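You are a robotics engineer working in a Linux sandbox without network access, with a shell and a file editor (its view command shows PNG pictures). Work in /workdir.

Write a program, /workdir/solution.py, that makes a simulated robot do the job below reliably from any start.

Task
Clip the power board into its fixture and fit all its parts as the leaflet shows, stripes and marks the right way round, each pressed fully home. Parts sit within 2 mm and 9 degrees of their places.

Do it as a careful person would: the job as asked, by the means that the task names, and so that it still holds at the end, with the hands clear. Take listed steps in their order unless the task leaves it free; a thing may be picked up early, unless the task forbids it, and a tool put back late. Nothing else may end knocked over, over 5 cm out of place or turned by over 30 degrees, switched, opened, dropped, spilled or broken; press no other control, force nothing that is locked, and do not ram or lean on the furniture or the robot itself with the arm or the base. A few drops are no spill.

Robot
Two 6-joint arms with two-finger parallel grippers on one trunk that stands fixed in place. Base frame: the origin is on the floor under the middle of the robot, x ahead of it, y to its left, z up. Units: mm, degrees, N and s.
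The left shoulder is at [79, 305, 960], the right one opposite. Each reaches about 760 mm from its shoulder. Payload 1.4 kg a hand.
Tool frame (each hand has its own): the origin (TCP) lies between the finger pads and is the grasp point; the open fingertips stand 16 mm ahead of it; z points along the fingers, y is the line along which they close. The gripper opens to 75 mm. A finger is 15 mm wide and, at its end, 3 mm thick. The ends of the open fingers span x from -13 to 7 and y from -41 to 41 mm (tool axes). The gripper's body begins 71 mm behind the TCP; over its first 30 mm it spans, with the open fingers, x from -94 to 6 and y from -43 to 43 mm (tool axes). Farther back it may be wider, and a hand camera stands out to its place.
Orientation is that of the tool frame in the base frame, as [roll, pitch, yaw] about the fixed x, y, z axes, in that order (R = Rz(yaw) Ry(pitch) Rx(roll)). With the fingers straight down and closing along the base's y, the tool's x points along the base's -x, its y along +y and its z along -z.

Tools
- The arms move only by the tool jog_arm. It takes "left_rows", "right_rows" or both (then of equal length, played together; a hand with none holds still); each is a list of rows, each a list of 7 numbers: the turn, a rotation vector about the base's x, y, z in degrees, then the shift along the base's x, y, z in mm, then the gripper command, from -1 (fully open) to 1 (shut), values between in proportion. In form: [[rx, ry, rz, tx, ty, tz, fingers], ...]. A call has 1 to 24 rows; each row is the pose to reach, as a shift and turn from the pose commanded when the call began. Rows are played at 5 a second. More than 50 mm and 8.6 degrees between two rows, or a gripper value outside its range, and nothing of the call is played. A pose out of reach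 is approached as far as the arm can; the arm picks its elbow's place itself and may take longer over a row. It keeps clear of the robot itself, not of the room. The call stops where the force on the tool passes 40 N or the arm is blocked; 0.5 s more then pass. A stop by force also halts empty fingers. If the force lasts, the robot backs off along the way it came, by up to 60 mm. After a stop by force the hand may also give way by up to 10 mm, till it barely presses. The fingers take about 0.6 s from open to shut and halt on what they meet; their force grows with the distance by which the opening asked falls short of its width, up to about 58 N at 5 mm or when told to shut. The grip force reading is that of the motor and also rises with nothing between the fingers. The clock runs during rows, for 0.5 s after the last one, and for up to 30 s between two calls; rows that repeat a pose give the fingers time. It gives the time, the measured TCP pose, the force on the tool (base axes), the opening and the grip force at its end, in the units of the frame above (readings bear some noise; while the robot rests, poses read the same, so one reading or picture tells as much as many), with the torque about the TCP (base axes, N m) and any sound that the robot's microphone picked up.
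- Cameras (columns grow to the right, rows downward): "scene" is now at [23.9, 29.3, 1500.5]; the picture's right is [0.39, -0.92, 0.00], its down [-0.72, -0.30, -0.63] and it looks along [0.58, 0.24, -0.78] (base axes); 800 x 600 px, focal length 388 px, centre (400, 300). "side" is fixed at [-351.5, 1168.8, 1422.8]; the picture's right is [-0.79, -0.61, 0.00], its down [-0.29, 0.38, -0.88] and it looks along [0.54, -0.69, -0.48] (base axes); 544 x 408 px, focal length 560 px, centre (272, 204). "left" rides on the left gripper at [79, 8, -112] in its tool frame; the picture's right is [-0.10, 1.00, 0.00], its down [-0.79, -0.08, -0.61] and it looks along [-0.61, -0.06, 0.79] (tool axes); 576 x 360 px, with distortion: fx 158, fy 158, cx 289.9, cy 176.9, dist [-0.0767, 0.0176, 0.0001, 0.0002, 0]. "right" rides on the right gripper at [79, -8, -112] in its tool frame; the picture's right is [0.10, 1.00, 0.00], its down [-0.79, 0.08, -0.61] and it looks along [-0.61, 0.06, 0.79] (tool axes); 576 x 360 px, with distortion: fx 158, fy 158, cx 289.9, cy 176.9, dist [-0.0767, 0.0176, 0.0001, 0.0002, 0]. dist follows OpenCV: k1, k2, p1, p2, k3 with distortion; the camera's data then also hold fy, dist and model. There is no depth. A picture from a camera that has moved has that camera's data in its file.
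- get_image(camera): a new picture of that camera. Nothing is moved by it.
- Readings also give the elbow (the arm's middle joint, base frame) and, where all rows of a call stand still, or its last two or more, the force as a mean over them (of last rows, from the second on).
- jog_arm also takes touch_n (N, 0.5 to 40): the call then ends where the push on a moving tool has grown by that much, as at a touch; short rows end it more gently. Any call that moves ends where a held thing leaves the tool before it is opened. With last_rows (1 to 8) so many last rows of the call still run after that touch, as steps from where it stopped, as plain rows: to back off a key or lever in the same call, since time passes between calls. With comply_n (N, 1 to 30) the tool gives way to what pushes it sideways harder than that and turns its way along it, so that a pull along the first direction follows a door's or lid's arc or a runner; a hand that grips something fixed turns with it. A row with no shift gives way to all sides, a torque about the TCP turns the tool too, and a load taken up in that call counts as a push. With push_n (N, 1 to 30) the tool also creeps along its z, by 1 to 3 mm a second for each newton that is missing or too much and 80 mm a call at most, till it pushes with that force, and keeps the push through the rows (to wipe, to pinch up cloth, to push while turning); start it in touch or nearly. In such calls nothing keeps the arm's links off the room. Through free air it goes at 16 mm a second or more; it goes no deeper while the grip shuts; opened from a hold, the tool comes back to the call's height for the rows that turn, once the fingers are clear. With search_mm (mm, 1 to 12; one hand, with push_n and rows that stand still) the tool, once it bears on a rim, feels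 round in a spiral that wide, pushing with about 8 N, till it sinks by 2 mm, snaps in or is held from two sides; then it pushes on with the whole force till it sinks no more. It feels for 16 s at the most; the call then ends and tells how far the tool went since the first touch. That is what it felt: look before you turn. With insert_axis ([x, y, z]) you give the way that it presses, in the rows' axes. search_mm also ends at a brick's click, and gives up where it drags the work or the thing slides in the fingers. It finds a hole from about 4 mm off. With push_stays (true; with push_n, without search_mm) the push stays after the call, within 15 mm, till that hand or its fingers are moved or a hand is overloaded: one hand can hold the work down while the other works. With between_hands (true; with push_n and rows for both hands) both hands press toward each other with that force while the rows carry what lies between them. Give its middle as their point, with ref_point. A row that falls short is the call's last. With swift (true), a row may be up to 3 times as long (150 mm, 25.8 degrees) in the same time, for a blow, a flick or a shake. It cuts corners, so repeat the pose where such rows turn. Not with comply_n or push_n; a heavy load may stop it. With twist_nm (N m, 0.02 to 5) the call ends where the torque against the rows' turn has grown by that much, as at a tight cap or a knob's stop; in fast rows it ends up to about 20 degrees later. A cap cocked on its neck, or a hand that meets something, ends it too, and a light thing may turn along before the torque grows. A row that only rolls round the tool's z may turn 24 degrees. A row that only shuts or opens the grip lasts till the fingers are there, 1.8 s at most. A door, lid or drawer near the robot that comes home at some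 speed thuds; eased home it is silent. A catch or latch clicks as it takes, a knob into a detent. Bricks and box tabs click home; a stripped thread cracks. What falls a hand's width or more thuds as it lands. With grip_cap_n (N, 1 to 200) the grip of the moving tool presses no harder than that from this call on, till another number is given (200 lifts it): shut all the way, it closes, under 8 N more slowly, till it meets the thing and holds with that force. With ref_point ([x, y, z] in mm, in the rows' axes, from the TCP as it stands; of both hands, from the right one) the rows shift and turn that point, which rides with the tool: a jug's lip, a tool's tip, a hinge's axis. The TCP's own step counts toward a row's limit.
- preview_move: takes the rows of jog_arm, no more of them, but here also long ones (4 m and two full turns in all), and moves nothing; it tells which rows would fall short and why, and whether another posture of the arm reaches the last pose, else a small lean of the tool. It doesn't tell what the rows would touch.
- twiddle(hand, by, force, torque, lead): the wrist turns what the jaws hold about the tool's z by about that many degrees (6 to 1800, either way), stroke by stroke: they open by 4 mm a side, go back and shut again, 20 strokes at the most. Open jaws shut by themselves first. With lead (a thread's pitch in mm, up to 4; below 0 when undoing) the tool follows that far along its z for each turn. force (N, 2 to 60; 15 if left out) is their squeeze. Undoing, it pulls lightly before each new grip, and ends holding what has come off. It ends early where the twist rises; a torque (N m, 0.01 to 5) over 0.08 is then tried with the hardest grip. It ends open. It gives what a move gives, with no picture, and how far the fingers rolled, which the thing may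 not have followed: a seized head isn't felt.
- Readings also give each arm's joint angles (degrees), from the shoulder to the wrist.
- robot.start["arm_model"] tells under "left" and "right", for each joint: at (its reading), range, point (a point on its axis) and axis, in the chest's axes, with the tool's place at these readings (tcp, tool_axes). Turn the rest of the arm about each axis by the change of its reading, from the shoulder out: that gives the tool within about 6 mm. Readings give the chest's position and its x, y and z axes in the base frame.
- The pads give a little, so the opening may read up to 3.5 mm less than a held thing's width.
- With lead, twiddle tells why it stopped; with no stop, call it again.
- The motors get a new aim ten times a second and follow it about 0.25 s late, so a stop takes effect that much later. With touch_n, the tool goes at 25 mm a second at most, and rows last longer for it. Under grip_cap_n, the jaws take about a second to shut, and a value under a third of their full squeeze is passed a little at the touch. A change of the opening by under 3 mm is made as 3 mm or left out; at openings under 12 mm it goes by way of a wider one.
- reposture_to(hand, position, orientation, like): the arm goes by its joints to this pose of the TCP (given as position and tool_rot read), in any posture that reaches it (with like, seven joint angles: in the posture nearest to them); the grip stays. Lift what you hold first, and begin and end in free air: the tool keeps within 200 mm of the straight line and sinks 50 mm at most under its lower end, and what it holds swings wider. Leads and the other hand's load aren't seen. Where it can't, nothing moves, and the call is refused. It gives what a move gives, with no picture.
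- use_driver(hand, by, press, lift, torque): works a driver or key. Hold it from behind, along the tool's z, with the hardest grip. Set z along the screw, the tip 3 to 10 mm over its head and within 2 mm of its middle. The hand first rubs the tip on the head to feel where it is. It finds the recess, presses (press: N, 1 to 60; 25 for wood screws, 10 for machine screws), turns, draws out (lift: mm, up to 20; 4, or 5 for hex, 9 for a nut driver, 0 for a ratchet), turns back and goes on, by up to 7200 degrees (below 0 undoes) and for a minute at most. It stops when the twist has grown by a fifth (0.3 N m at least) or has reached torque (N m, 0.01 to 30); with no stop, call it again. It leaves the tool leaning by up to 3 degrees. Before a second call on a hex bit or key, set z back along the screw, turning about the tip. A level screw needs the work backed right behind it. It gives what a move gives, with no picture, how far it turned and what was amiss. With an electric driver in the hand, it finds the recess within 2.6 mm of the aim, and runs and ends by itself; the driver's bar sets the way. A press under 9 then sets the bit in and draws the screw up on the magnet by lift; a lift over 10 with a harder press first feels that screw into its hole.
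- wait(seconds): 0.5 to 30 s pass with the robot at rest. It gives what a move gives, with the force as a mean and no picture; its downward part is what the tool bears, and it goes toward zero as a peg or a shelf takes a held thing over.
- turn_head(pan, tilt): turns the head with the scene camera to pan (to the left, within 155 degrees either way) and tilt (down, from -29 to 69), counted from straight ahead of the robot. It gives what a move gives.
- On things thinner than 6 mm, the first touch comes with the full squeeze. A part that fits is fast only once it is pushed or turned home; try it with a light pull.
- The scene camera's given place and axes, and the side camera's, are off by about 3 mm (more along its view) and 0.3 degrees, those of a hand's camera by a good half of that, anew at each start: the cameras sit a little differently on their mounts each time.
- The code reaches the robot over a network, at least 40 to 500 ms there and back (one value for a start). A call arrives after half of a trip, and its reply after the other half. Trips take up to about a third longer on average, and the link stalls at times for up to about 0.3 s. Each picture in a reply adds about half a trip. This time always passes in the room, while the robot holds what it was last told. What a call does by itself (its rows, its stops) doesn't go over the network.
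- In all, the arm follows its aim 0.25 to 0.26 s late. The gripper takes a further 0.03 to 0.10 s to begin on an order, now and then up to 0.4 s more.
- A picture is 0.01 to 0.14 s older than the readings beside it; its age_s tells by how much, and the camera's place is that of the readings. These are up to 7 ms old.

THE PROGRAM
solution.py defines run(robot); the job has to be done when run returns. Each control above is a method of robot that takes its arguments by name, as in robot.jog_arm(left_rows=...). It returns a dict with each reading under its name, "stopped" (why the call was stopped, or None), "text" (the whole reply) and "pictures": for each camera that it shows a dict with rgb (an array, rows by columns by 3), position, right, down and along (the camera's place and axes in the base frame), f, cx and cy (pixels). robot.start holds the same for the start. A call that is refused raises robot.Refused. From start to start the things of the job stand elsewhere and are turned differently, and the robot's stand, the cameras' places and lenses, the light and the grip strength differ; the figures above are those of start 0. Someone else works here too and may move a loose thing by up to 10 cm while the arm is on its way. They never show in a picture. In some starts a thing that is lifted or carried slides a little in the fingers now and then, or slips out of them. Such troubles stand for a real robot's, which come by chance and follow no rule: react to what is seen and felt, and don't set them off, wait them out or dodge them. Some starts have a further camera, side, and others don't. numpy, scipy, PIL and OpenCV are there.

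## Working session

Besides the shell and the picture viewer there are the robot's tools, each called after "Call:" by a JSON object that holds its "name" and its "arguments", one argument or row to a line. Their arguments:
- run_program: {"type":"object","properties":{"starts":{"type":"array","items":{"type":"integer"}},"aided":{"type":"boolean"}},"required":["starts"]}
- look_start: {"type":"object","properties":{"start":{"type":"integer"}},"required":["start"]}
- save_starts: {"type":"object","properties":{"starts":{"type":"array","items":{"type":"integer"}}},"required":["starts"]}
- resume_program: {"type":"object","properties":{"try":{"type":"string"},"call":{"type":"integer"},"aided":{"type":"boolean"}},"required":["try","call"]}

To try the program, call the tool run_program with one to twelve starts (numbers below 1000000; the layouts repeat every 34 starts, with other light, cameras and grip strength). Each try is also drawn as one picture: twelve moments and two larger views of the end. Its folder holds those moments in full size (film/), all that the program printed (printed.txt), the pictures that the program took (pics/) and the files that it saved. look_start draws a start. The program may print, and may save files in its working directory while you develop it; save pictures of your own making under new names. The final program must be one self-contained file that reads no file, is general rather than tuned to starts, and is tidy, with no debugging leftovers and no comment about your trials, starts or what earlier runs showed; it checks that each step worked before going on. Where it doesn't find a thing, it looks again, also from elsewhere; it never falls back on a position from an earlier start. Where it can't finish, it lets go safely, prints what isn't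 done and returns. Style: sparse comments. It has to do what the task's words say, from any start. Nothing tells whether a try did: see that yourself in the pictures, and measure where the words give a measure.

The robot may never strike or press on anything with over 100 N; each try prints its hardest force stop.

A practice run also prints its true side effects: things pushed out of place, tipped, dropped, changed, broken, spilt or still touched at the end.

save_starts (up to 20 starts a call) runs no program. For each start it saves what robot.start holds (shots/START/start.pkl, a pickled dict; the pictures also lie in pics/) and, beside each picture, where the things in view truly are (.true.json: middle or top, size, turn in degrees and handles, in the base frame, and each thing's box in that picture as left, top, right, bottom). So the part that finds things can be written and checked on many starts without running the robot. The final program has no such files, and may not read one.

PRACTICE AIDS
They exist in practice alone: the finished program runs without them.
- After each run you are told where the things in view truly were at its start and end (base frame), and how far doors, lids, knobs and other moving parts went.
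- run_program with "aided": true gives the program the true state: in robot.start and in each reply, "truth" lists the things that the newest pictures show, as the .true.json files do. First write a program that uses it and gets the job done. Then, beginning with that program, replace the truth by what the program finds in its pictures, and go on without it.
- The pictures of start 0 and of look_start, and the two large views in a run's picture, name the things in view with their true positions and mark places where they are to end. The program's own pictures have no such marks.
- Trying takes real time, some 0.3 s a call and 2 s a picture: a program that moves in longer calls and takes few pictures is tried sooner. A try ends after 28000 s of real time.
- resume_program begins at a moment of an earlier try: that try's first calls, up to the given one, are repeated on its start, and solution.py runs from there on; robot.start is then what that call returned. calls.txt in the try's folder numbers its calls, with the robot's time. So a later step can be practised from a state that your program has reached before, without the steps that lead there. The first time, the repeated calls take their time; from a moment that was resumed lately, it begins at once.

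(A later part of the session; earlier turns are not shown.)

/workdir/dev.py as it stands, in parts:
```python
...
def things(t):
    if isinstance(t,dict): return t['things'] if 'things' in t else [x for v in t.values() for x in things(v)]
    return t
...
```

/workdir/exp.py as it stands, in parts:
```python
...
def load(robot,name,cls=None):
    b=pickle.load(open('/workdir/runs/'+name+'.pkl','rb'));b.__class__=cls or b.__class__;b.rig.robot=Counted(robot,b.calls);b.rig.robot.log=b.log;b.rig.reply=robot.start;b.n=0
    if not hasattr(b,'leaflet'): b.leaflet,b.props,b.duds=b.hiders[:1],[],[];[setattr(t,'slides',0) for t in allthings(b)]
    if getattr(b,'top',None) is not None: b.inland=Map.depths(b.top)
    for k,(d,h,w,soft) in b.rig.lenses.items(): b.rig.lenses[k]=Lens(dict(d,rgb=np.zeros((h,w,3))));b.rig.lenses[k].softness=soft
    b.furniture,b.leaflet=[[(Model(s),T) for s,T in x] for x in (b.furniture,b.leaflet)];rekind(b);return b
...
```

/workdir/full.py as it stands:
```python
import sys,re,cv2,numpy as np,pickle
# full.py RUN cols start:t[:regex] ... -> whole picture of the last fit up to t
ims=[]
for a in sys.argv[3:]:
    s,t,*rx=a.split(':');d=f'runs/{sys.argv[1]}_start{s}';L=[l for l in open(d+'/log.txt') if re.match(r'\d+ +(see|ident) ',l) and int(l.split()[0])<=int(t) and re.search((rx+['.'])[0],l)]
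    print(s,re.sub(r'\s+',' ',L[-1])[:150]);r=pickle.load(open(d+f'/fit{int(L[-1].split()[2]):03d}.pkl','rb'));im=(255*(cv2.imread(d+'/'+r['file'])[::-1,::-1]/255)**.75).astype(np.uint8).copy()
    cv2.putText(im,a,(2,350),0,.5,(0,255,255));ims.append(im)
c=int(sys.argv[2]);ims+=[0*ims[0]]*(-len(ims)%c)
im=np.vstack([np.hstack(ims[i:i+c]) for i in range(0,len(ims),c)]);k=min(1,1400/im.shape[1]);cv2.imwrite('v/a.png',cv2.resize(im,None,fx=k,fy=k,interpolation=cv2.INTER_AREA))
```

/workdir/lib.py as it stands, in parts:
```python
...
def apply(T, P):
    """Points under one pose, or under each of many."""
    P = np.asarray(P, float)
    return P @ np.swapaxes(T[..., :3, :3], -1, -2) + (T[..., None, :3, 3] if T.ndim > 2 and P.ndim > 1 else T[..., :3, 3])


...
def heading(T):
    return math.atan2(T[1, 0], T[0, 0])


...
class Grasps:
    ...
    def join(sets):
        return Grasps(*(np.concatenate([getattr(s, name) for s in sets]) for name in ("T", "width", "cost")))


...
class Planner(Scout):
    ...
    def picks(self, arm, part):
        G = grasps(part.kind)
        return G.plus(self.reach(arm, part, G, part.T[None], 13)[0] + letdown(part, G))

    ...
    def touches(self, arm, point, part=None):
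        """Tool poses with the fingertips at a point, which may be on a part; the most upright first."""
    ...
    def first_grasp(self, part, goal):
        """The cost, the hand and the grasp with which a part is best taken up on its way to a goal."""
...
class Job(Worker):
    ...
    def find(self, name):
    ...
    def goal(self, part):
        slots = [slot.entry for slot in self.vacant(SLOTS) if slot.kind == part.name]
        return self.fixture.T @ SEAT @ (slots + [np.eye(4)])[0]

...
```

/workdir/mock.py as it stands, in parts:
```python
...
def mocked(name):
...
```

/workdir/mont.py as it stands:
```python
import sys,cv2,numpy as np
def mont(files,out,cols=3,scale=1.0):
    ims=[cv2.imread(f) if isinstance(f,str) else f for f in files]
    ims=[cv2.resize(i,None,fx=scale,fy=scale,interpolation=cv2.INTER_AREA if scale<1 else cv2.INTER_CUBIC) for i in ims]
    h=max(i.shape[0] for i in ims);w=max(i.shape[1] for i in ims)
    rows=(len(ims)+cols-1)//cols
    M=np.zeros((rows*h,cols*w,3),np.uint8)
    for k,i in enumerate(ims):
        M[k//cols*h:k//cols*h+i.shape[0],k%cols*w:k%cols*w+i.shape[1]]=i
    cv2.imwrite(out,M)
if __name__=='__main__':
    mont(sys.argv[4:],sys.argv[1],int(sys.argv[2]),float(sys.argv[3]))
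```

```bash
cd /workdir; cat src/g_find.py
```

```text
# ---------------------------------------------------------------- finding the things

class Map:
    """The table as a picture shows it, redrawn from straight above."""

    STEP = 2.0
    LEVEL = TABLE + 9
    LENS = Lens({"f": 5000 / STEP, "cx": 420, "cy": 210, "rgb": np.zeros((420, 840))})
    CAMERA = pose(np.array([[0, -1, 0], [-1, 0, 0], [0, 0, -1]]), (500, 0, LEVEL + 5000))
    POINTS = apply(CAMERA, 5000 * LENS.rays((0, 0, 840, 420)))

    def __init__(self, picture):
        self.source, self.uv = picture, picture.project(self.POINTS).astype(np.float32)
        self.whole = (0, 0, picture.lens.width, picture.lens.height)
        self.free = ~grow(np.isfinite(nearest(picture, self.whole)), 2)
        self.shown = (self.warp(self.free) > 0.99) & (norm(self.POINTS - picture.camera[:3, 3], axis=2) < 1.9 * (picture.camera[2, 3] - TABLE))
        rgb = self.warp(picture.rgb)
        hues = shades(blur(rgb, 1.5))[..., :2]
        bluish = self.shown & (hues[..., 1] < -10)
        self.colour = np.median(rgb[bluish], 0) if bluish.any() else np.zeros(3, np.float32)
        self.plain = self.shown & (norm(hues - shades(self.colour)[:2], axis=2) < 0.55 * norm(shades(self.colour)[:2]))
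        self.picture = Picture(self.LENS, np.where(self.shown[..., None], rgb, self.colour), self.CAMERA)

    def warp(self, img):
        return cv2.remap(img.astype(np.float32), self.uv, None, cv2.INTER_LINEAR)

    @classmethod
    def at(cls, img, places):
        u, v = np.clip(cls.LENS.project(apply(inv(cls.CAMERA), places)).round().astype(int), 0, (839, 419)).T
        return img[v, u]

    @classmethod
    def depths(cls, area):
        """How far each spot lies inside an area."""
        return cv2.distanceTransform(area.astype(np.uint8), cv2.DIST_L2, 3) * cls.STEP

    def cover(self, things):
        return self.warp(np.isfinite(nearest(replace(self.source, others=things), self.whole))) > 0.5

    def table(self):
        """The table's top, with all that is on it."""
        _, labels, stats, _ = cv2.connectedComponentsWithStats(cv2.erode(self.plain.astype(np.uint8), np.ones((5, 5))))
        largest = np.argmax(np.r_[0, stats[1:, cv2.CC_STAT_AREA]])
        hull = cv2.convexHull(cv2.findNonZero((labels == largest).astype(np.uint8)))
        return cv2.fillConvexPoly(np.zeros(labels.shape, np.uint8), hull, 1) > 0

    def greenest(self):
        red, yellow, _ = np.moveaxis(shades(self.picture.rgb), -1, 0)
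        u, v = cv2.minMaxLoc(blur(((red < -25) & (yellow > -5)).astype(np.float32), 25))[3]
        return self.POINTS[v, u]

    def locate(self, model, level, yaws, tilt=0.1, keep=2, middle=CAMERA[:3, 3], reach=800):
        """Where a flat thing lies."""
        middle = middle * (1, 1, 0) + level * UP
        poses = [pose(rz(rad(yaw)), middle) for yaw in yaws]
        found = Search(self.picture, middle, norm(model.box.half), reach).best(model, poses, keep, -1e8)
        fits = [fit(self.source, model, T, spread((8, 8, tilt), (tilt, tilt, 6)), (2.5, 2.5, 1.5, 0.8, 0)) for _, T in found]
        return max(fits, key=lambda e: e.gain, default=Estimate(poses[0], None))

    def oddness(self, things):
        """How much each spot differs from the bare table and the big things on it."""
        seen = self.source.rgb.astype(np.float32)
        drawn, cover = np.zeros_like(seen), np.zeros(seen.shape[:2], bool)
        for k, (model, T) in enumerate(things):
            c = fit(replace(self.source, others=self.source.others + things[k + 1:]), model, T, spread(3, 0.5), (2, 1, 0, 0)).last
            if c:
                drawn[c.cut][c.region], cover[c.cut][c.region] = c.drawn[c.region], True
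        table = np.where((cover | ~self.free)[..., None], fill_in(seen, self.free & ~cover, 8), seen).astype(np.uint8)
        size = 2 * int(40 * self.source.lens.f / (self.source.camera[2, 3] - TABLE)) + 1
        expected, seen = blur(np.where(cover[..., None], drawn, cv2.medianBlur(table, size)).astype(np.float32), 0.6), blur(seen, 0.6)
        shadow = np.clip(seen.sum(2) / (expected.sum(2) + 1), 0.5, 1)[..., None]
        expected, seen, around = shades(expected * shadow), shades(seen), np.ones((3, 3))
        more, less = np.maximum(seen - cv2.dilate(expected, around), 0), np.maximum(cv2.erode(expected, around) - seen, 0)
        return self.warp(norm(more + less, axis=2)) * self.shown

    def blobs(self, oddness, least):
        """The places where something seems to lie, the plainest first."""
        within = np.hypot(self.POINTS[..., 0] - 60, np.abs(self.POINTS[..., 1]) - 300) < 770
        strength, places = blur(np.minimum(oddness, 30) * within, 2.5), []
        while strength.max() > least and len(places) < 25:
            spot = cv2.minMaxLoc(strength)[3]
            weight = cv2.circle(np.zeros_like(strength), spot, 11, 1, -1) * strength ** 2
            places.append(np.tensordot(weight, self.POINTS, 2) / weight.sum())
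            cv2.circle(strength, spot, 15, 0, -1)
        return places


class Scout(Bench):
    def nearer(self, place):
        return self.arms["left" if place[1] > 0 else "right"]

    def spare(self):
        return [part for part in self.parts if not part.slot and not part.holder]

    def bodies(self, own=None):
        """What hides the table from the head's camera, or from an arm's own: the robot, and the parts that are held or fitted."""
        balls = np.concatenate([limbs(arm.hand, arm.q)[:-2] for arm in self.arms.values() if arm is not own])
        arms = Model([Solid("black", *[near(c, 55) for c in P]) for P in balls])
        hands = [(gripper(arm.hand, round(arm.gap), arm is not own), arm.tool) for arm in self.arms.values()]
        return [(PLINTH, np.eye(4)), (arms, np.eye(4))] + hands + self.loose(self.board, *self.spare())

    def find_fixture(self, view):
        found = view.locate(OPEN_FIXTURE, TABLE + 11.1, range(-130, -45, 8))
        if found.match < 0.4:
            raise Trouble("the fixture is not to be seen")
        level = pose(rz(heading(found.T)), (*found.T[:2, 3], TABLE + 11.1))
        self.fixture = Thing(self.belief, "fixture", Kind(OPEN_FIXTURE), level, spread(0.01, 0.001))
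        self.clips = dict.fromkeys(PIVOTS, 0)

    def find_board(self, view):
        for reach in (60, 800):
            found = view.locate(BOARD.model, TABLE + 18, range(0, 360, 6), 6, 4, view.greenest(), reach)
            if found.match > 0.5 and found.presence > 0.3 and found.gain > 0:
                break
        else:
            raise Trouble("the board is not to be seen")
        self.board = Thing(self.belief, "board", BOARD, found.T, spread(6, 4))
        self.board.rivals = [(pose(rz(math.pi)), 0.0)]

    def find_leaflet(self, picture):
        F, found = self.fixture.T, []
        for x in (-120, 0, 120):
            poses = [pose(F[:3, :3] @ rz(rad(turn)), apply(F, (x, 240, TABLE - F[2, 3]))) for turn in range(-30, 31, 6)]
            found += Search(picture, apply(poses[5], LEAFLET.middle), 280, 100).best(LEAFLET, poses, 1)
        fits = [fit(picture, LEAFLET, T, spread((12, 12, 0.1), (0.5, 0.1, 4)), (4, 2.5, 1.5, 0.8)) for _, T in found]
        self.furnished(fits)
        return [(LEAFLET, e.T) for e in sorted(fits, key=lambda e: -e.gain)[:1] if e.match > 0.2 and e.presence > 0.3]

    def furnished(self, finds):
        pass

    def survey(self, pan=0, least=13):
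        """Goes over the whole table with the head's camera; gives the places where unknown things lie."""
        for arm in self.arms.values():
            self.park(arm)
        self.rig.take(self.rig.robot.turn_head(pan=pan, tilt=56))
        picture, self.unknown = self.rig.picture("scene"), []
        self.chart(replace(picture, others=self.bodies()))
        view = Map(replace(picture, others=self.bodies() + self.leaflet))
        oddness = view.oddness(self.flats()) * self.top
        self.plain = Map.depths(self.top & view.plain & (oddness < 9))
        for part in self.spare():
            cover = view.cover([(part.model, part.T)])
            if (cover & view.shown).sum() > 0.7 * cover.sum() and np.mean(oddness[cover & view.shown] > 8) < 0.2:
                self.parts.remove(part)
        return self.strays(view, oddness, least)

    def overlook(self, patch, least=13):
        """The same for a patch of the table, with a hand's camera."""
        arm = self.nearer(patch.middle)
        self.make_way(arm, patch.middle)
        if not self.face(arm, patch):
            return []
        shot = View(self, arm)
        if patch is self.fixture:
            shot.observe(patch)
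        view = Map(replace(shot.picture(), others=self.bodies(arm) + self.leaflet))
        return self.strays(view, view.oddness(self.flats()) * (self.top | view.table()), least)

    def strays(self, view, oddness, least):
        self.charted(view, oddness)
        self.lookout = view.source.camera[:3, 3]
        if not self.mounted:
            oddness[(np.abs(apply(inv(self.fixture.T), Map.POINTS)[..., :2]) < (93, 58)).all(2)] *= 1.8
        return view.blobs(oddness * ~grow(view.cover(self.loose(self.mounted and self.board, *self.tentative())), 3), least)

    def chart(self, picture):
        """Finds the big things."""
        view = Map(picture)
        self.top = view.table()
        self.inland = Map.depths(self.top)
        if not self.fixture:
            self.find_fixture(view)
        if not self.board:
            self.find_board(view)
        self.leaflet = self.leaflet or self.find_leaflet(picture)
        self.furniture, ahead = [], deg(heading(self.fixture.T))
        for model, span in zip(PLATES + (REST,), (45, 90, 90)):
            found = Map(replace(picture, others=picture.others + self.leaflet + self.flats())).locate(model, TABLE, ahead + np.arange(-span, span, 9))
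            self.furnished([found])
            if found.match > 0.4 and found.presence > 0.3 and found.gain > 0:
                self.furniture.append((model, found.T))
        self.props = [] if self.mounted else [(Model([Solid("white", 100, 85, (-40, -3))]), self.board.T)]

    def charted(self, *a):
        pass

    def flats(self):
        return self.furniture + [(FIXTURE, self.fixture.T), (BOARD.model, self.board.T)] + self.clip_poses()

    def bare(self, spots):
        return Map.at(self.plain, spots) > 27

    def ground(self, place, radius):
        """The lowest and the highest level that a thing at some place may lie on."""
        ring = np.array([(r * math.cos(a), r * math.sin(a)) for r in (0, radius / 2, radius) for a in rad(range(0, 360, 45))])
        levels = np.arange(TABLE, TABLE + 25, 0.5)
        P = np.dstack([np.broadcast_to((place[:2] + ring)[:, None], (len(ring), len(levels), 2)), np.tile(levels, (len(ring), 1))])
        inside = np.any([model.distance(apply(inv(T), P)) < 0.25 for model, T in self.flats() if model is not CLIP], 0)
        tops = np.where(inside, levels, TABLE).max(1)
        return tops.min(), tops.max()

    def sieve(self, picture, place):
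        def on_table(spots):
            return Map.at(self.top, spots) | (norm((spots - place)[:, :2], axis=1) < 25)
        picture = replace(picture, others=picture.others + self.leaflet)
        return Sieve(picture, np.r_[place[:2], np.mean(self.ground(place, 15)) + 12], 28, self.flats(), on_table)

    def guesses(self, search, place, name):
        """The poses in which a kind of part would explain a picture best, with the doubt that goes with each."""
        kind = KINDS[name]
        size, found = norm(kind.model.box.half), []
        low, high = self.ground(place, size)
        level, uneven = (low + high) / 2, min(high - low, 10)
        starts = search.best(kind.model, lying(kind.rests, place, level, 20 - 5 * kind.shiny), 8, -500 * kind.shiny)
        starts = [search.climb(kind.model, *start, range(0 if uneven > 2 and k < 4 else 2, 3)) for k, start in enumerate(starts)]
        if kind.shiny:
            fins = Search(search.picture, np.r_[place[:2], level + 12], 30, 35, grain=0.02)
            for start in fins.best(kind.model, lying(kind.rests[:1], place, low, 8), 2):
                starts.append((0, fins.climb(kind.model, *start, range(3))[1]))
        for gain, T in starts:
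            cov = spread((5, 5, 3 + uneven / 2), (5 + uneven / 2, 5 + uneven / 2, 8), pose(T[:3, :3].T, kind.model.middle))
            cov += spread(0, 30 * (np.arange(3) == kind.axis))
            estimate = fit(search.picture, kind.model, T, cov, (1.2, 0.7, 0, 0))
            plausible = estimate.match + estimate.presence / 2 > 0.72 and min(estimate.match, estimate.presence) > 0.3
            if estimate.striking or plausible and estimate.last.light > 0.47 and (estimate.gain > -30 or estimate.presence > 0.6):
                found.append(((estimate.gain + 0.6 * gain) * (1 - 0.15 * kind.oddity(estimate.T)), estimate, T, cov))
        return sorted(found, key=lambda guess: -guess[0])

    def missing(self):
        return [name for name in KINDS if sum(part.name == name and part.merit > TRUSTED for part in self.parts) < sum(slot.kind == name for slot in SLOTS)]

    def classify(self, picture, place, wanted, least=0.075):
        """The kinds of part that a picture may show at a place, the best first: score, merit (that for its size), name and guesses."""
        search, level, likely, found = self.sieve(picture, place), np.mean(self.ground(place, 15)), [], []
        keen = wanted if len(wanted) < 3 else ()
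        for name, kind in KINDS.items():
            rests = kind.rests if name in keen else kind.rests[:6:2]
            likely += [(*best, name) for best in search.best(kind.model, lying(rests, place, level, 30), 1, -100 - 400 * kind.shiny)]
        likely.sort(key=lambda entry: -entry[0])
        for k, (gain, T, name) in enumerate(likely):
            model = KINDS[name].model
            if name in keen or k < 3 and gain > 0.3 * likely[0][0] or name in wanted and KINDS[name].shiny:
                guesses = self.guesses(search, apply(T, model.middle) if gain > 0 else place, name)
                guesses = [guess for guess in guesses if norm((apply(guess[1].T, model.middle) - place)[:2]) < 50]
                size = ConvexHull(model.hull).area * (picture.lens.f / norm(T[:3, 3] - picture.camera[:3, 3])) ** 1.5
                if guesses and guesses[0][0] > least * size and not self.belongs(picture, guesses[0][1]):
                    score = guesses[0][0] * 0.6 ** sum(dud == name and norm((spot - place)[:2]) < 20 for dud, spot in self.duds)
                    found.append((score, score / size + TRUSTED * guesses[0][1].striking, name, guesses))
        self.identified(place, found)
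        return sorted(found, key=lambda entry: -entry[0])

    def identify(self, lump):
        """Takes stock of the part at a lump's place, from a second side where the first leaves doubt."""
        place, arm, done = lump.middle, self.nearer(lump.middle), False
        self.make_way(arm, place)
        for lead, least in ((1.6, 0.13), (0.5, 0.075)):
            if done or not self.face(arm, lump, shun=[(lump.model, lump.T)]):
                break
            view = View(self, arm)
            lump.eyes.append(apply(inv(lump.T), arm.eye))
            while self.missing() and not self.explained(place):
                found = self.classify(view.picture(), place, self.missing(), least)
                score, merit, name, guesses = next((entry for entry in found if entry[2] in self.missing()), (0, 0, None, None))
                if score <= lead * max([0] + [entry[0] for entry in found if entry[2] != name]) or not self.enter(view, merit, name, guesses):
                    break
                done = True
        if not done and len(self.missing()) < 3:
            self.barren.append(place)

    def enter(self, view, merit, name, guesses):
        """Notes a part in place of the tentative ones there; tells whether the looks from different sides make it certain."""
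        part = Thing(self.belief, name, KINDS[name], guesses[0][1].T, np.eye(6))
        earlier = [old for old in self.tentative() if norm(old.middle - part.middle) < 15]
        self.parts = [old for old in self.parts if old not in earlier] + [part]
        self.recognise(view, part, guesses)
        part.spotted = view.arm.eye
        part.merit = merit + sum(old.merit for old in earlier if old.name == name and norm(old.spotted - part.spotted) > 50)
        return part.merit > TRUSTED

    def explained(self, place):
        """Whether a known part lies at a place, or stood in the way when that was seen."""
        line = place + np.outer(range(0, 31, 6), unit(self.lookout - place))
        return any(part.merit > TRUSTED and (part.model.distance(apply(inv(part.world), line)) < (11, 4, 2, 2, 2, 2)).any() for part in self.parts)

    def belongs(self, picture, found):
        """Whether what looks like a part is as well explained by one of the big things."""
        whole = np.zeros(picture.rgb.shape[:2])
        for model, T in self.flats():
            if found.last and model.distance(apply(inv(T), found.T[:3, 3])) < 30:
                c = fit(picture, model, T, spread(3, 4 if model is CLIP else 0.6), (2, 1, 0, 0)).last
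                if c:
                    whole[c.cut] = np.maximum(whole[c.cut], c.gains)
        return not found.last or np.minimum(whole[found.last.cut], found.last.gains).clip(0).sum() > 0.6 * found.last.gains.clip(0).sum()

    def recognise(self, view, part, guesses):
        """Takes the best guess for a part's pose, and keeps the others in mind."""
        (_, best, T, cov), kind = guesses[0], part.kind
        part.put(T, cov)
        view.accept(part, view.measure(part, best.T))
        part.rivals = []
        part.suspect(kind.flips + [inv(best.T) @ other.T for _, other, _, _ in guesses[1:]], 0)
        view.weigh(part)

    def identified(self, *a):
        pass

    def in_fixture(self, place):
        return (np.abs(apply(inv(self.fixture.T), place)[:2]) < (140, 100)).all()

    def inspect(self, places):
        """Takes a close look at the places that no known part accounts for; till the board is in, only in the fixture."""
        kept = [lump for lump in self.unknown if all(norm((lump[1][:3, 3] - place)[:2]) > 30 for place in places)]
        self.unknown = [(LUMP.model, pose(None, (*place[:2], TABLE))) for place in places] + kept
        while self.missing():
            efforts = [self.effort(T[:3, 3]) + 400 * k / len(self.missing()) if self.mounted or self.in_fixture(T[:3, 3]) else np.inf for k, (_, T) in enumerate(self.unknown)]
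            if not np.isfinite(efforts).any():
                return
            lump = Thing(Belief(), "lump", LUMP, self.unknown.pop(int(np.argmin(efforts)))[1], np.eye(6))
            if not self.explained(lump.middle) and all(norm(lump.middle - place) > 12 for place in self.barren):
                self.identify(lump)
        self.unknown = []

    def effort(self, place):
        return norm(self.nearer(place).tip - place)

    def take_stock(self):
        """Looks for the missing parts, with the head and then from the hands, till all are known."""
        patches = [partial(self.overlook, Thing(Belief(), "patch", BOARD, pose(None, (x, s * y, TABLE)), np.eye(6)))
                   for x, y in ((260, 200), (260, 620), (520, 480), (580, 150)) for s in (-1, 1)]
        self.barren = []
        for look in (self.survey, *patches[:2], partial(self.overlook, self.fixture, 7), partial(self.survey, 0, 8), *patches[2:],
                     partial(self.survey, 25, 7), partial(self.survey, -25, 7)):
            self.inspect(look())
            if not self.missing():
                return
```

```bash
cd /workdir; rm -f v/*; python full.py 050 2 157:790:small 157:800:small 157:836:small 157:840:small 160:522:header 160:530:header 160:589:header 160:595:header; grep -n "PLATES\|^REST" src/b_models.py | cut -c1-250
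```

```text
157 790 see 164 r small cap 0.92 369 0.87 [1 0 0 0 1 4] |T -1 -2 1 y3 t1 
157 800 see 166 r small cap 0.9 164 0.77 [0 1 0 0 0 1] |T 1 -2 0 y7 t2 
157 836 see 169 r small cap 0.88 268 0.83 [ 2 -5 1 2 1 -11] |T 1 0 -6 y-0 t0 
157 840 see 171 r small cap 0.87 174 0.78 [0 0 0 0 0 0] |T 1 0 -5 y-3 t0 
160 522 see 73 r header 0.86 425 0.93 [ 3 2 -4 4 2 1] |T 11 -1 -1 y-0 t1 
160 530 see 75 r header 0.89 106 0.92 [0 1 0 0 0 0] |T 8 -3 -3 y1 t2 
160 589 see 79 r header 0.87 407 0.79 [ 2 -1 3 1 0 0] |T 4 -1 1 y0 t0 
160 595 see 81 r header 0.81 11 0.63 [0 1 0 0 0 0] |T 5 -5 -2 y1 t-0 
462:PLATES = (Model([Solid("pink", 100, 90, (0, 9)), Solid("pink", (-98, -60), (-61, -43), (9, 18))]), Model([Solid("pink", 120, 32, (0, 9))]))
463:REST = Model([Solid("white", 75, 45, (0, 3))] + [Solid("white", (s * 63, s * 75), 45, (0, 22)) for s in (-1, 1)])
```

View /workdir/v/a.png

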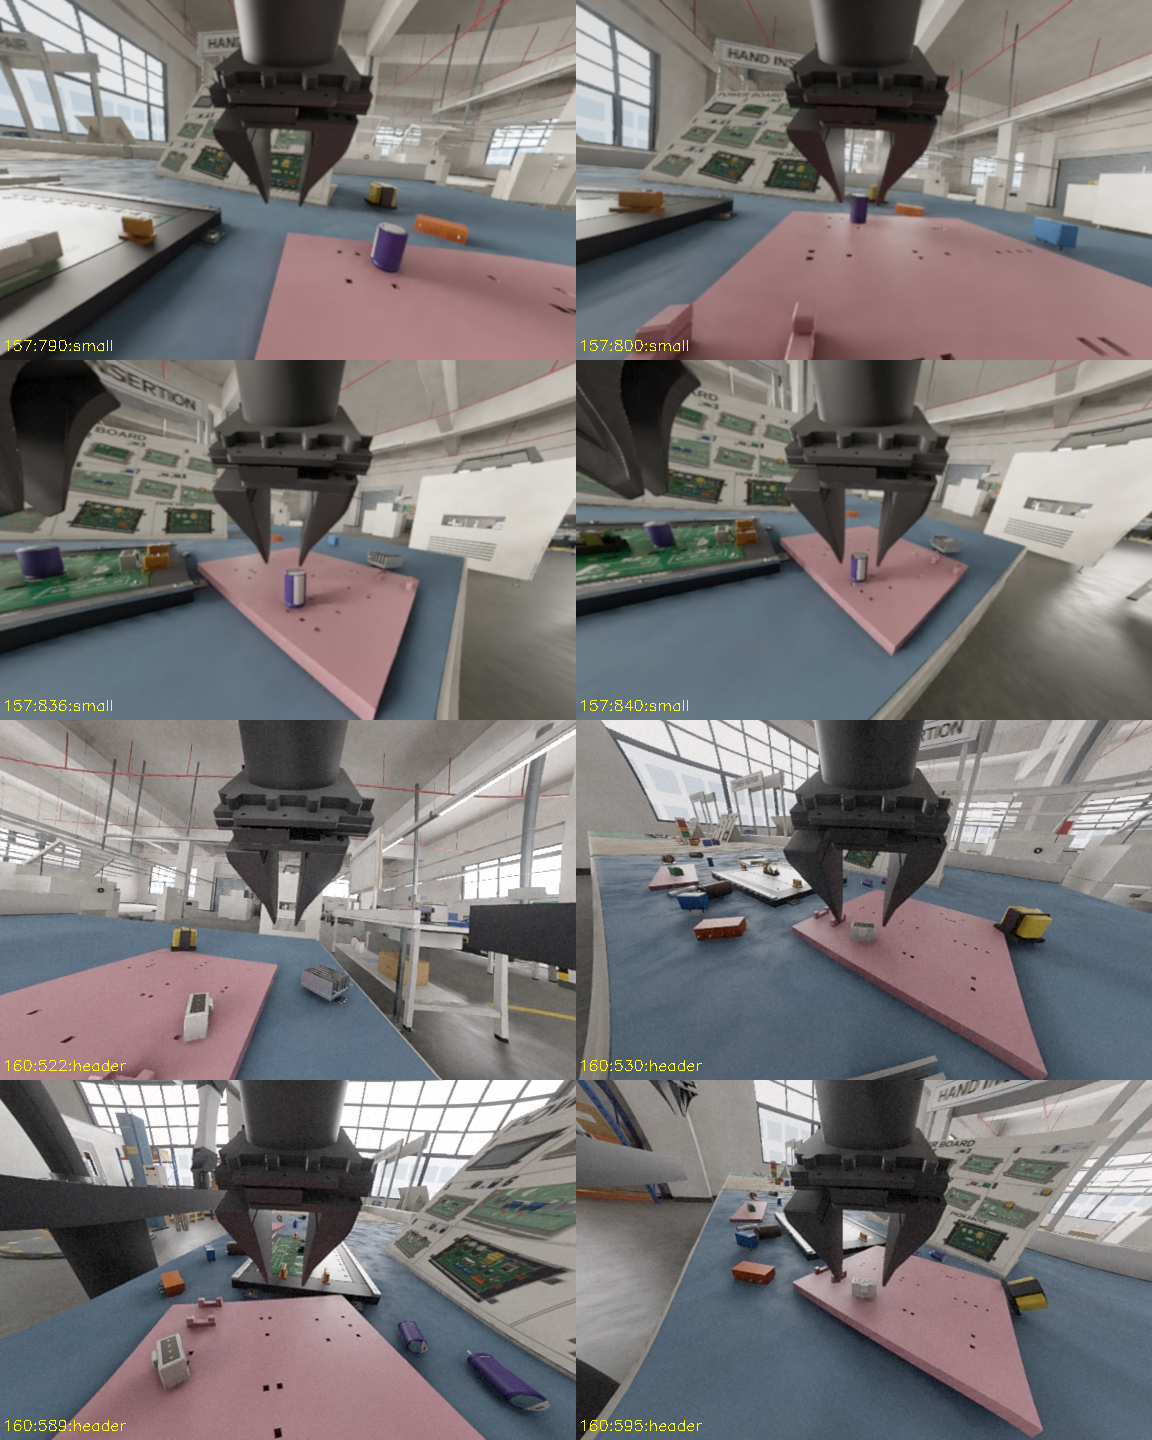

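```bash
cd /workdir; cat > t119.py <<'E'
import json,os,numpy as np,glob
from dev import things
for n in range(34):
    all={}
    for c in ('scene','side','left','right'):
        f=f'shots/{n}/pics/000_{c}.true.json'
        if os.path.exists(f):
            for t in things(json.load(open(f))['things']):
                if 'centre' in t: all[(t['name'],tuple(np.round(t['centre'])))]=t
    if n==0: print({t['name'] for t in all.values()})
    pads=[t for t in all.values() if 'pad' in t['name'] or 'foam' in t['name']]
    out=[]
    for t in all.values():
        if t in pads or 'size' not in t: continue
        for p in pads:
            a=np.radians(p['yaw']);d=np.array(t['centre'])-p['centre'];x,y=d[0]*np.cos(a)+d[1]*np.sin(a),-d[0]*np.sin(a)+d[1]*np.cos(a)
            if abs(x)<p['size'][0]/2 and abs(y)<p['size'][1]/2: out.append(f"{t['name'][:9]} z{t['centre'][2]:.0f} t{t.get('tilt',0):.0f} {p['name']}@{np.round(p['centre'][:2]).astype(int)} [{x:.0f} {y:.0f}]")
    print(n,out)
E
python t119.py | cut -c1-330
```

```text
{'finned regulator', 'front left swing clip', 'board relay', 'ring choke', 'power board', 'narrow kitting plate', 'transformer', 'large capacitor', 'small capacitor', 'cartridge fuse', 'four-way terminal', 'three-way terminal', 'signal header'}
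0 []
1 []
2 []
3 []
4 []
5 []
6 []
7 []
8 []
9 []
10 []
11 []
12 []
13 []
14 []
15 []
16 []
17 []
18 []
19 []
20 []
21 []
22 []
23 []
24 []
25 []
26 []
27 []
28 []
29 []
30 []
31 []
32 []
33 []
```

```bash
cd /workdir; sed -i "s/'pad' in t\['name'\] or 'foam' in t\['name'\]/'plate' in t['name']/; s/{p\['name'\]}@/{p['name'][:4]}@/" t119.py; python t119.py | tail -n +2| cut -c1-330; python - <<'E'
import json
print([t for t in json.load(open('/workdir/shots/21/pics/000_scene.true.json'))['things'] if 'plate' in t['name'] or 'small' in t['name']])
E
```

```text
0 []
1 []
2 []
3 []
4 []
5 []
6 []
7 []
8 []
9 []
10 []
11 []
12 []
13 []
14 []
15 []
16 []
17 []
18 []
19 []
20 []
21 []
22 []
23 []
24 ['three-way z756 t0 narr@[354 232] [39 2]']
25 []
26 []
27 []
28 []
29 []
30 []
31 []
32 []
33 []
[{'name': 'small capacitor', 'centre': [372.0, -31.0, 748.0], 'size': [16.0, 16.0, 30.0], 'yaw': -141.0, 'tilt': 90, 'foot_top_z': [738.0, 757.0], 'box': [419, 322, 431, 331]}, {'name': 'small capacitor', 'centre': [605.0, -161.0, 759.0], 'size': [16.0, 16.0, 30.0], 'yaw': -106.0, 'tilt': 0, 'foot_top_z': [743.0, 774.0], 'box': [468, 252, 475, 261]}]
```

```bash
cd /workdir; cat > t119.py <<'E'
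import json,os,numpy as np,glob
from dev import things
for n in range(34):
    all={}
    for c in ('scene','side','left','right'):
        f=f'shots/{n}/pics/000_{c}.true.json'
        if os.path.exists(f):
            for t in json.load(open(f))['things']:
                if 'centre' in t: all[(t['name'],tuple(np.round(t['centre'])))]=t
    out=[f"{t['name'][:9]} {t['centre']} t{t.get('tilt',0):.0f} foot{t['foot_top_z'][0]:.0f}" for t in all.values() if 'foot_top_z' in t and (t.get('tilt',0)<4 or 'fuse' in t['name']) and t['foot_top_z'][0]>741 and 'board' not in t['name'][-5:]]
    print(n,len([t for t in all.values() if 'plate' not in t['name'] and 'clip' not in t['name']]),out,[t['name'] for t in all.values() if 'plate' in t['name']])
E
python t119.py | cut -c1-330
```

```text
0 14 [] ['narrow kitting plate']
1 14 [] []
2 14 ['cartridge [347.0, 111.0, 761.0] t0 foot756'] []
3 14 [] []
4 14 ['cartridge [407.0, -60.0, 757.0] t0 foot752'] []
5 14 [] []
6 14 [] ['narrow kitting plate']
7 14 [] []
8 14 [] []
9 14 ['cartridge [495.0, -292.0, 754.0] t0 foot749'] ['narrow kitting plate']
10 14 [] ['narrow kitting plate']
11 14 [] []
12 14 [] []
13 14 [] ['wide kitting plate']
14 14 [] []
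15 14 [] ['wide kitting plate']
16 14 [] ['narrow kitting plate']
17 14 [] []
18 14 ['cartridge [501.0, -219.0, 754.0] t0 foot749'] []
19 14 [] []
20 14 [] []
21 14 ['small cap [605.0, -161.0, 759.0] t0 foot743'] []
22 14 [] []
23 14 ['cartridge [440.0, 216.0, 757.0] t0 foot752'] ['narrow kitting plate']
24 14 ['signal he [471.0, -248.0, 754.0] t0 foot744', 'transform [607.0, -380.0, 762.0] t1 foot742', 'three-way [354.0, 193.0, 756.0] t0 foot744'] ['narrow kitting plate']
25 14 ['cartridge [399.0, -281.0, 754.0] t0 foot749'] []
26 14 [] []
27 14 [] []
28 14 [] []
29 14 [] []
30 14 [] ['narrow kitting plate']
31 14 [] ['narrow kitting plate']
32 14 [] []
33 14 [] []
```

```bash
cd /workdir; head -3 runs/050_start160/calls.txt | cut -c1-200; awk 'NR>=208 && NR<=228' runs/050_start160/calls.txt | cut -c1-130; echo; awk 'NR>=398 && NR<=432' runs/050_start157/calls.txt | cut -c1-110; cat vz2.py; ls runs/050_start160/state* runs/050_start157/state*
```

```text
1 3.9 s jog_arm
2 7.0 s jog_arm
3 8.4 s turn_head
208 514.0 s get_image
209 522.0 s jog_arm
210 522.2 s get_image
211 528.2 s jog_arm
212 528.4 s get_image
213 529.9 s jog_arm
214 530.1 s get_image
215 531.5 s jog_arm
216 532.4 s jog_arm
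217 533.4 s jog_arm
218 534.4 s jog_arm
219 546.8 s jog_arm
220 550.2 s jog_arm
221 551.5 s jog_arm
222 552.4 s reposture_to
223 557.3 s jog_arm
224 558.5 s turn_head
225 558.7 s get_image
226 568.0 s jog_arm
227 568.2 s get_image
228 579.4 s jog_arm

398 789.9 s get_image
399 798.9 s jog_arm
400 799.0 s get_image
401 800.2 s jog_arm
402 800.3 s get_image
403 801.6 s jog_arm
404 802.3 s jog_arm
405 803.3 s jog_arm
406 815.5 s jog_arm
407 815.5 s get_image
408 824.0 s jog_arm
409 825.1 s jog_arm
410 827.1 s jog_arm
411 828.1 s jog_arm
412 829.7 s jog_arm
413 829.7 s get_image
414 836.1 s jog_arm
415 836.2 s get_image
416 838.9 s jog_arm
417 839.1 s get_image
418 840.3 s jog_arm
419 840.4 s get_image
420 841.5 s jog_arm
421 842.2 s jog_arm
422 843.0 s jog_arm
423 843.8 s jog_arm
424 844.8 s jog_arm
425 846.1 s jog_arm
426 852.4 s jog_arm
427 853.3 s jog_arm
428 858.8 s jog_arm
429 861.5 s jog_arm
430 862.4 s reposture_to
431 866.2 s jog_arm
432 868.2 s jog_arm
from exp import *
from mont import mont
import glob
_L={}
def rec(run,n):
    R=min(glob.glob(f'/workdir/runs/{run}*'),key=len);d=pickle.load(open(f'{R}/fit{n:03d}.pkl','rb'));rgb=cv2.imread(f"{R}/{d['file']}")[...,::-1]
    key=(R,d['hand'])
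    if key not in _L: _L[key]=Lens(dict(f=d['f'],cx=d['centre'][0]+.5,cy=d['centre'][1]+.5,dist=d['dist'],rgb=rgb))
    _L[key].softness=d['soft']
    return Picture(_L[key],rgb,d['camera'],[(gripper(h,round(g),h!=d['hand']),T) for h,g,T in d['tools']]+[(KINDS[n].model,T) for n,T in d['others']]),d
def crop(P,c,r=45,size=240,gam=.65):
    u,v=P.project(np.array(c,float));u=int(u);v=int(v)
    i=np.pad(P.rgb,((r,r),(r,r),(0,0)))[v:v+2*r,u:u+2*r]
    return cv2.resize((255*(i[::-1,::-1,::-1]/255)**gam).astype(np.uint8),(size,size),interpolation=cv2.INTER_CUBIC)
class Dummy:
    start={'t':0};Refused=Exception
def offline(name,cls=None):
    b=load(Dummy(),name,cls);b.log=print;return b
def multi(model,T,Ps,cov=None,n=3):
    for it in range(n):
        c=spread(4,8,pose(None,model.middle)) if cov is None or it else cov
        for P in Ps:
            e=fit(P,model,T,c+spread(.5,.3),(1.5,.8,0,0) if not it else (.7,0,0))
            if e.match>.3: T,c=e.T,e.cov
    return T
def shows(model,T,Ps,size=200,cov=None):
    es=[fit(P,model,T,cov if cov is not None else spread(1,1),(0,0)) for P in Ps];print([round(float(e.match),2) for e in es])
    return [show(e.last,size) for e in es if e.last]
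runs/050_start157/state0.pkl
runs/050_start157/state109.pkl
runs/050_start157/state121.pkl
runs/050_start157/state134.pkl
runs/050_start157/state164.pkl
runs/050_start157/state220.pkl
runs/050_start157/state278.pkl
runs/050_start157/state314.pkl
runs/050_start157/state394.pkl
runs/050_start157/state40.pkl
runs/050_start157/state601.pkl
runs/050_start157/state62.pkl
runs/050_start157/state648.pkl
runs/050_start157/state885.pkl
runs/050_start157/state91.pkl
runs/050_start157/state99.pkl
runs/050_start160/state0.pkl
runs/050_start160/state1199.pkl
runs/050_start160/state124.pkl
runs/050_start160/state134.pkl
runs/050_start160/state1419.pkl
runs/050_start160/state142.pkl
runs/050_start160/state156.pkl
runs/050_start160/state164.pkl
runs/050_start160/state208.pkl
runs/050_start160/state43.pkl
runs/050_start160/state553.pkl
runs/050_start160/state96.pkl
```

```bash
cd /workdir; cat mock.py; cat t118.py; ls -d runs/*start58 runs/*start92 runs/*start126 runs/*start24 2>/dev/null
```

```text
from vz2 import *
class Mock:
    Refused=KeyError
    def __init__(s,b):
        s.start={'t':0};s.T={h:a.order for h,a in b.arms.items()};s.gap={h:a.gap for h,a in b.arms.items()};s.t=0;s.b=b;s.width=None
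        s.pics=pickle.load(open('/workdir/shots/0/start.pkl','rb'))['pictures']
    def reply(s):
        r=dict(t=s.t,text='',stopped=None)
        for h,T in s.T.items():
            r.update({h+'_position':T[:3,3],h+'_tool_rot':Rotation.from_matrix(T[:3,:3]).as_euler('xyz',degrees=True),h+'_force':[0,0,0],h+'_finger_gap':s.gap[h],h+'_joint angles':[0]*7})
        return r
    def jog_arm(s,**k):
        for h,a in s.b.arms.items():
            if h+'_rows' in k:
                json.dumps(k);r=k[h+'_rows'][-1];s.t+=len(k[h+'_rows'])/5+.8
                q=inverse(h,pose(rotation(rad(r[:3]))@a.order[:3,:3],a.order[:3,3]+r[3:6]))
                s.T[h]=forward(h,q-np.clip(a.lead,-a.friction,a.friction)-a.droop-a.strain/STIFFNESS);s.gap[h]=37.5*(1-r[6]) or s.width or 0
        return s.reply()
    def reposture_to(s,**k): return s.reply()
    def turn_head(s,**k): return s.reply()
    def preview_move(s,**k): json.dumps(k);print('preview');return s.reply()
    def get_image(s,camera): return dict(s.reply(),pictures=s.pics)
def mocked(name):
    b=offline(name);m=Mock(b);b.rig.robot=Counted(m);b.rig.reply=m.reply();b.note=lambda *a:0;b.mark=print
    for p in b.parts: p.credit=0
    os.makedirs('/tmp/mock',exist_ok=True);os.chdir('/tmp/mock')
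    def seize(arm,part): m.width=squared(part.kind,inv(arm.tool)@part.world)[1];return Job.seize(b,arm,part)
    b.seize=seize;b.examine=lambda *a:True;b.unmoved=lambda *a:True;View.observe=lambda *a:True;View.glance=lambda s,t:t.world
    for p in b.parts+[b.board]: p.rivals=[]
    return b
from mock import *
for st in ('049_start144','049_start137','049_start142'):
    f=sorted(glob.glob(f'/workdir/runs/{st}/state*.pkl'),key=lambda f:int(f.split('state')[1][:-4]))[16]
    b=mocked(f[14:-4]);b.log=lambda *a:0
    p=b.find('large capacitor');c,arm,G=b.first_grasp(p,b.board.T@SLOTS[-1].entry);b.pick(arm,p,G);t0=time.time()
    for a in b.arms.values():
        p.holder=a;T=b.parking(a);print(T[:3,3],b.exposure(T[:3,3]),end='; ')
    p.holder=arm
    for k in range(3):
        b.meet(p,b.showings(p),0);print(apply(inv(b.fixture.T),p.middle).round(),round(float(b.exposure(p.middle)),2),unit(p.model.middle-apply(inv(p.world),b.other(arm).eye)),end=' ')
    b.park(arm);print(time.time()-t0)
    v=View(b,arm);print(v.measure(b.board).match,len(b.built_in()))
runs/038_start24
runs/040_start24
runs/044_start126
runs/044_start24
runs/044_start58
runs/044_start92
runs/045_start24
runs/045_start58
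```

```bash
cd /workdir; cat src/e_grasps.py; grep -n "LIMITS\|def aim" -A4 src/a_geometry.py | head -60
```

```text
# ---------------------------------------------------------------- room and grasps

def clearance(poses, balls, obstacles, most=30.0):
    """How far balls that ride on each of some poses stay from the obstacles, up to a most."""
    if len(poses) * len(balls) > 100000:
        return np.concatenate([clearance(half, balls, obstacles, most) for half in np.array_split(poses, 2)])
    P = apply(poses, balls[:, :3]).reshape(-1, 3).astype(np.float32)
    radii = np.tile(balls[:, 3], len(poses))
    gaps = np.full(len(P), most)
    for model, T in obstacles:
        Q = apply(inv(T), P)
        close = np.flatnonzero((np.abs(Q - model.box.centre) - model.box.half).max(1) - radii < gaps)
        if len(close):
            gaps[close] = np.minimum(gaps[close], model.distance(Q[close]) - radii[close])
    return gaps.reshape(len(poses), -1).min(1) if len(poses) else gaps


def height(poses, balls):
    return (poses[:, 2, :3] @ balls[:, :3].T - balls[:, 3]).min(1) + poses[:, 2, 3] - TABLE


def apart(hand, q, other):
    """Room between the arms' links, at joint angles of one and of the other."""
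    gaps = norm(limbs(hand, q)[..., None, :] - limbs(OTHER[hand], other)[..., None, :, :], axis=-1) - 85
    gaps[..., -2:, -2:] = np.inf
    return gaps.min((-1, -2))


def rim(model, T):
    """Small balls on the edges of a thing."""
    P = np.concatenate([model.hull[::len(model.hull) // 24 + 1], model.box.corners * 0.5 + model.middle * 0.5])
    if model.box.half.max() > 50:
        P = np.concatenate([P, [(x, y, -0.8) for x in np.linspace(-100, 100, 11) for y in np.linspace(-65, 65, 8)]])
    return np.c_[apply(T, P), np.zeros(len(P))]


@dataclass
class Grasps:
    """Tool poses in a part's frame, the part's width there, and what each costs."""
    T: np.ndarray
    width: np.ndarray
    cost: np.ndarray

    def __getitem__(self, which):
        return Grasps(self.T[which], self.width[which], self.cost[which])

    def __len__(self):
        return len(self.T)

    def plus(self, cost):
        """These grasps with a further cost, the cheapest first, without the impossible ones."""
        total = self.cost + cost
        return Grasps(self.T, self.width, total)[np.argsort(total)[:np.isfinite(total).sum()]]

    def sample(self, n):
        return self[draw(self.cost, n)]

    @staticmethod
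    def join(sets):
        return Grasps(*(np.concatenate([getattr(s, name) for s in sets]) for name in ("T", "width", "cost")))


CHANCE = np.random.default_rng(0)


def draw(costs, n):
    """Which n to look into: mostly cheap ones."""
    return np.argsort(costs - 0.3 * CHANCE.gumbel(size=len(costs)))[:n]


def tight(gap, least):
    return np.where(gap > least, (2.2 / np.maximum(gap - least + 1.5, 1)) ** 2, np.inf)


def together(hand, givers, takers):
    """The cost of both grippers being on a part, for each pair of grasps."""
    rel = inv(givers.T)[:, None] @ takers.T
    gaps = np.where(rel[..., 2, 2] < 0.6, 8.0, -1.0)
    for a, b in itertools.product(np.unique(givers.width), np.unique(takers.width)):
        for own, other, count in ((a, b + 10, 16), (a + 6, b, 16), (a, b + 10, None), (a + 6, b, None)):
            which = (gaps > 3) & (givers.width == a)[:, None] & (takers.width == b)
            room = clearance(rel[which], bulk(OTHER[hand], other)[:count], [(gripper(hand, own), np.eye(4))], 8.0)
            gaps[which] = np.minimum(gaps[which], room)
    return tight(gaps, 3)


def weakness(kind, face, T):
    """From 0 for a full grip to over 1 for one that can't be trusted."""
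    u, v = (face.across + 1) % 3, (face.across + 2) % 3
    steps = np.linspace(-0.92, 0.92, 12)
    spots = np.tile(face.centre, (144, 1))
    spots[:, [u, v]] += np.array(list(itertools.product(steps, steps))) * face.half[[u, v]]
    x, _, z = np.moveaxis(apply(inv(T), spots), -1, 0)
    touch = (z < 16) & (z > -4) & (x < EDGE) & (x > FINGER[0][1] + 0.9 * (z - 16))
    count = touch.sum(1) + 1e-6
    centre = touch @ spots / count[:, None]
    reach = np.sqrt(np.maximum(touch @ (spots * spots).sum(1) / count - (centre * centre).sum(1), 1e-6))
    narrow = min(face.half[u], face.half[v])
    area = count / 36 * face.half[u] * face.half[v] * max(3.5 / narrow, 1)
    off = norm((centre - kind.model.middle)[:, [k for k in (u, v) if k != 2]], axis=1) * (kind is not BOARD)
    return (2.0 / reach) ** 2 + (35 / area) ** 2 + (off / 9) ** 2


@lru_cache(None)
def grasps(kind, rough=False):
    """Ways to hold a part; the rough ones, end to end, only serve to move it on the table."""
    sets = []
    for face in (kind.ends, *kind.makeshift) if rough else kind.pinches:
        a, u, v = face.across, (face.across + 1) % 3, (face.across + 2) % 3
        n = 12000 if kind.axis is None and kind is not BOARD else 60000
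        turn, flip = CHANCE.uniform(0, 2 * math.pi, n), CHANCE.choice((-1, 1), n)
        y, z = flip[:, None] * np.eye(3)[a], np.outer(np.cos(turn), np.eye(3)[u]) + np.outer(np.sin(turn), np.eye(3)[v])
        x = np.cross(y, z)
        tip = face.centre + CHANCE.uniform(-1, 1, (n, 3)) * np.maximum(face.half, 7) * (np.arange(3) != a)
        T, width = pose(np.stack([x, y, z], -1), tip - 16 * z - 0.75 * x), round(2 * face.half[a])
        cost = np.concatenate([weakness(kind, face, some) for some in np.array_split(T, n // 3000)])
        found = Grasps(T, np.full(n, width), cost + rough)[(cost < 1.3) & (((tip - face.centre) * z).sum(1) < 9)]
        found = found[np.concatenate([clearance(some, bulk("left", width), [(kind.model, np.eye(4))], 1.0) > -1.2
                                      for some in np.array_split(found.T, n // 3000)])]
        if kind is BOARD:
            found = found.plus(0.1 * tight(height(found.T, bulk("left", width)) + TABLE, 0))
        if kind.axis is not None:
            found.T = pose(about(kind.axis, CHANCE.uniform(0, math.pi, len(found)))) @ found.T
        sets.append(found)
    return Grasps.join(sets)
110:def aim(yaw, lean, roll=0.0):
111-    """Tool orientation: its camera looks toward yaw, and the fingers lean that way from straight down."""
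112-    return rz(rad(yaw)) @ rx(rad(roll)) @ ry(rad(180 - lean))
113-
114-
--
117:LIMITS = rad([[-148, 173], [-88, 118], [28, 175], [-88, 88], [-88, 88], [-118, 118]])
118-UPPER, FORE, BEND = 264.0, math.hypot(245, 60), math.atan2(60, 245)
119-FLANGE = np.array([44, 0, 166.3])
120-LINK_MASSES = 1.2, 1.0, 0.45, 0.4, 0.6
121-LINK_CENTRES = (0, 0, 132), (-50, 0, 120), (0, 0, 55), (0, 0, 35), (-40, 0, -85)
--
168:    return np.minimum(deg(np.minimum(q - LIMITS[:, 0], LIMITS[:, 1] - q).min(-1)), berth(hand, q) / 2 + 2)
169-
170-
171-def limbs(hand, q):
172-    """Middles of balls, about 50 mm in radius, that fill an arm from its upper half on; the last two are the hand."""
```

```bash
cd /workdir; cat > t120.py <<'E'
from mock import *
for st,name in (('050_start160/state208','header'),('050_start160/state208','transformer'),('050_start160/state208','three-way terminal'),('050_start157/state394','small capacitor')):
    b=mocked(st);b.log=lambda *a:0
    p=b.find(name);print(name,p.T[:3,3],p.T[2,2],[(T[:3,3],deg(heading(T))) for m,T in b.furniture],b.fixture.T[:3,3])
    c,arm,G=b.first_grasp(p,b.goal(p));print(c,arm and arm.hand,[(a.hand,b.picks(a,p).cost[:1]) for a in b.arms.values()])
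    for a in b.arms.values():
        for m,T in b.furniture[:2]:
            sp=apply(T,[(x,y,11) for x in np.linspace(-1,1,5)*(m.box.half[0]-10) for y in np.linspace(-1,1,5)*(m.box.half[1]-10)])
            print(a.hand,m.box.half,''.join(str(min(9,len(b.touches(a,s)))) + ' '*(k%5==4) for k,s in enumerate(sp)))
E
python t120.py; grep -h "header\|TROUBLE" runs/045_start58/log.txt | head -20 | cut -c1-120
```

```text
header [ 486.2 -245.8  752.4] 0.9983596945180953 [(array([ 533.2, -271.3,  740. ]), np.float64(-85.05483702852709)), (array([354.4, 230.6, 740. ]), np.float64(-92.05406197121928)), (array([564.7, 318.7, 740. ]), np.float64(-87.89908345736714))] [517.2  41.4 751.1]
1.1069994893725983 right [('left', array([], dtype=float64)), ('right', array([0.5]))]
left [100.  90.   9.] 90930 90000 20000 00000 00000 
left [120.   32.    4.5] 99999 99999 99999 99909 99999 
right [100.  90.   9.] 90999 94999 99999 99999 99990 
right [120.   32.    4.5] 00000 99999 99799 99989 99999 
transformer [ 627.5 -374.2  750.6] 0.9995238694405228 [(array([ 533.2, -271.3,  740. ]), np.float64(-85.05483702852709)), (array([354.4, 230.6, 740. ]), np.float64(-92.05406197121928)), (array([564.7, 318.7, 740. ]), np.float64(-87.89908345736714))] [517.2  41.4 751.1]
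inf None [('left', array([], dtype=float64)), ('right', array([0.2]))]
left [100.  90.   9.] 90930 90000 20000 00000 00000 
left [120.   32.    4.5] 99999 99999 99999 99909 99999 
right [100.  90.   9.] 90999 94999 99999 99999 99990 
right [120.   32.    4.5] 00000 99999 99799 99989 99999 
three-way terminal [354.9 195.9 752.4] 0.9998509817063681 [(array([ 533.2, -271.3,  740. ]), np.float64(-85.05483702852709)), (array([354.4, 230.6, 740. ]), np.float64(-92.05406197121928)), (array([564.7, 318.7, 740. ]), np.float64(-87.89908345736714))] [517.2  41.4 751.1]
0.9673438860297718 left [('left', array([0.3])), ('right', array([0.3]))]
left [100.  90.   9.] 90930 90000 20000 00000 00000 
left [120.   32.    4.5] 99999 99999 99999 99909 99999 
right [100.  90.   9.] 90999 94999 99999 99999 99990 
right [120.   32.    4.5] 00000 99999 99799 99989 99999 
small capacitor [ 598.3 -166.2  752.1] 0.9997657435477436 [(array([ 546.9, -214.2,  740. ]), np.float64(-79.49343495817234)), (array([347.7, 364.9, 740. ]), np.float64(-79.3856743736838)), (array([565.4, 367.3, 740. ]), np.float64(-84.77094439677533))] [512.1  85.6 751.1]
6.16402038454406 left [('left', array([0.6])), ('right', array([0.3]))]
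left [100.  90.   9.] 90998 99970 99400 40000 00000 
left [120.   32.    4.5] 99999 99999 99999 99999 99999 
right [100.  90.   9.] 90999 99990 99999 99999 99999 
right [120.   32.    4.5] 00000 00000 00000 99741 99999 
```

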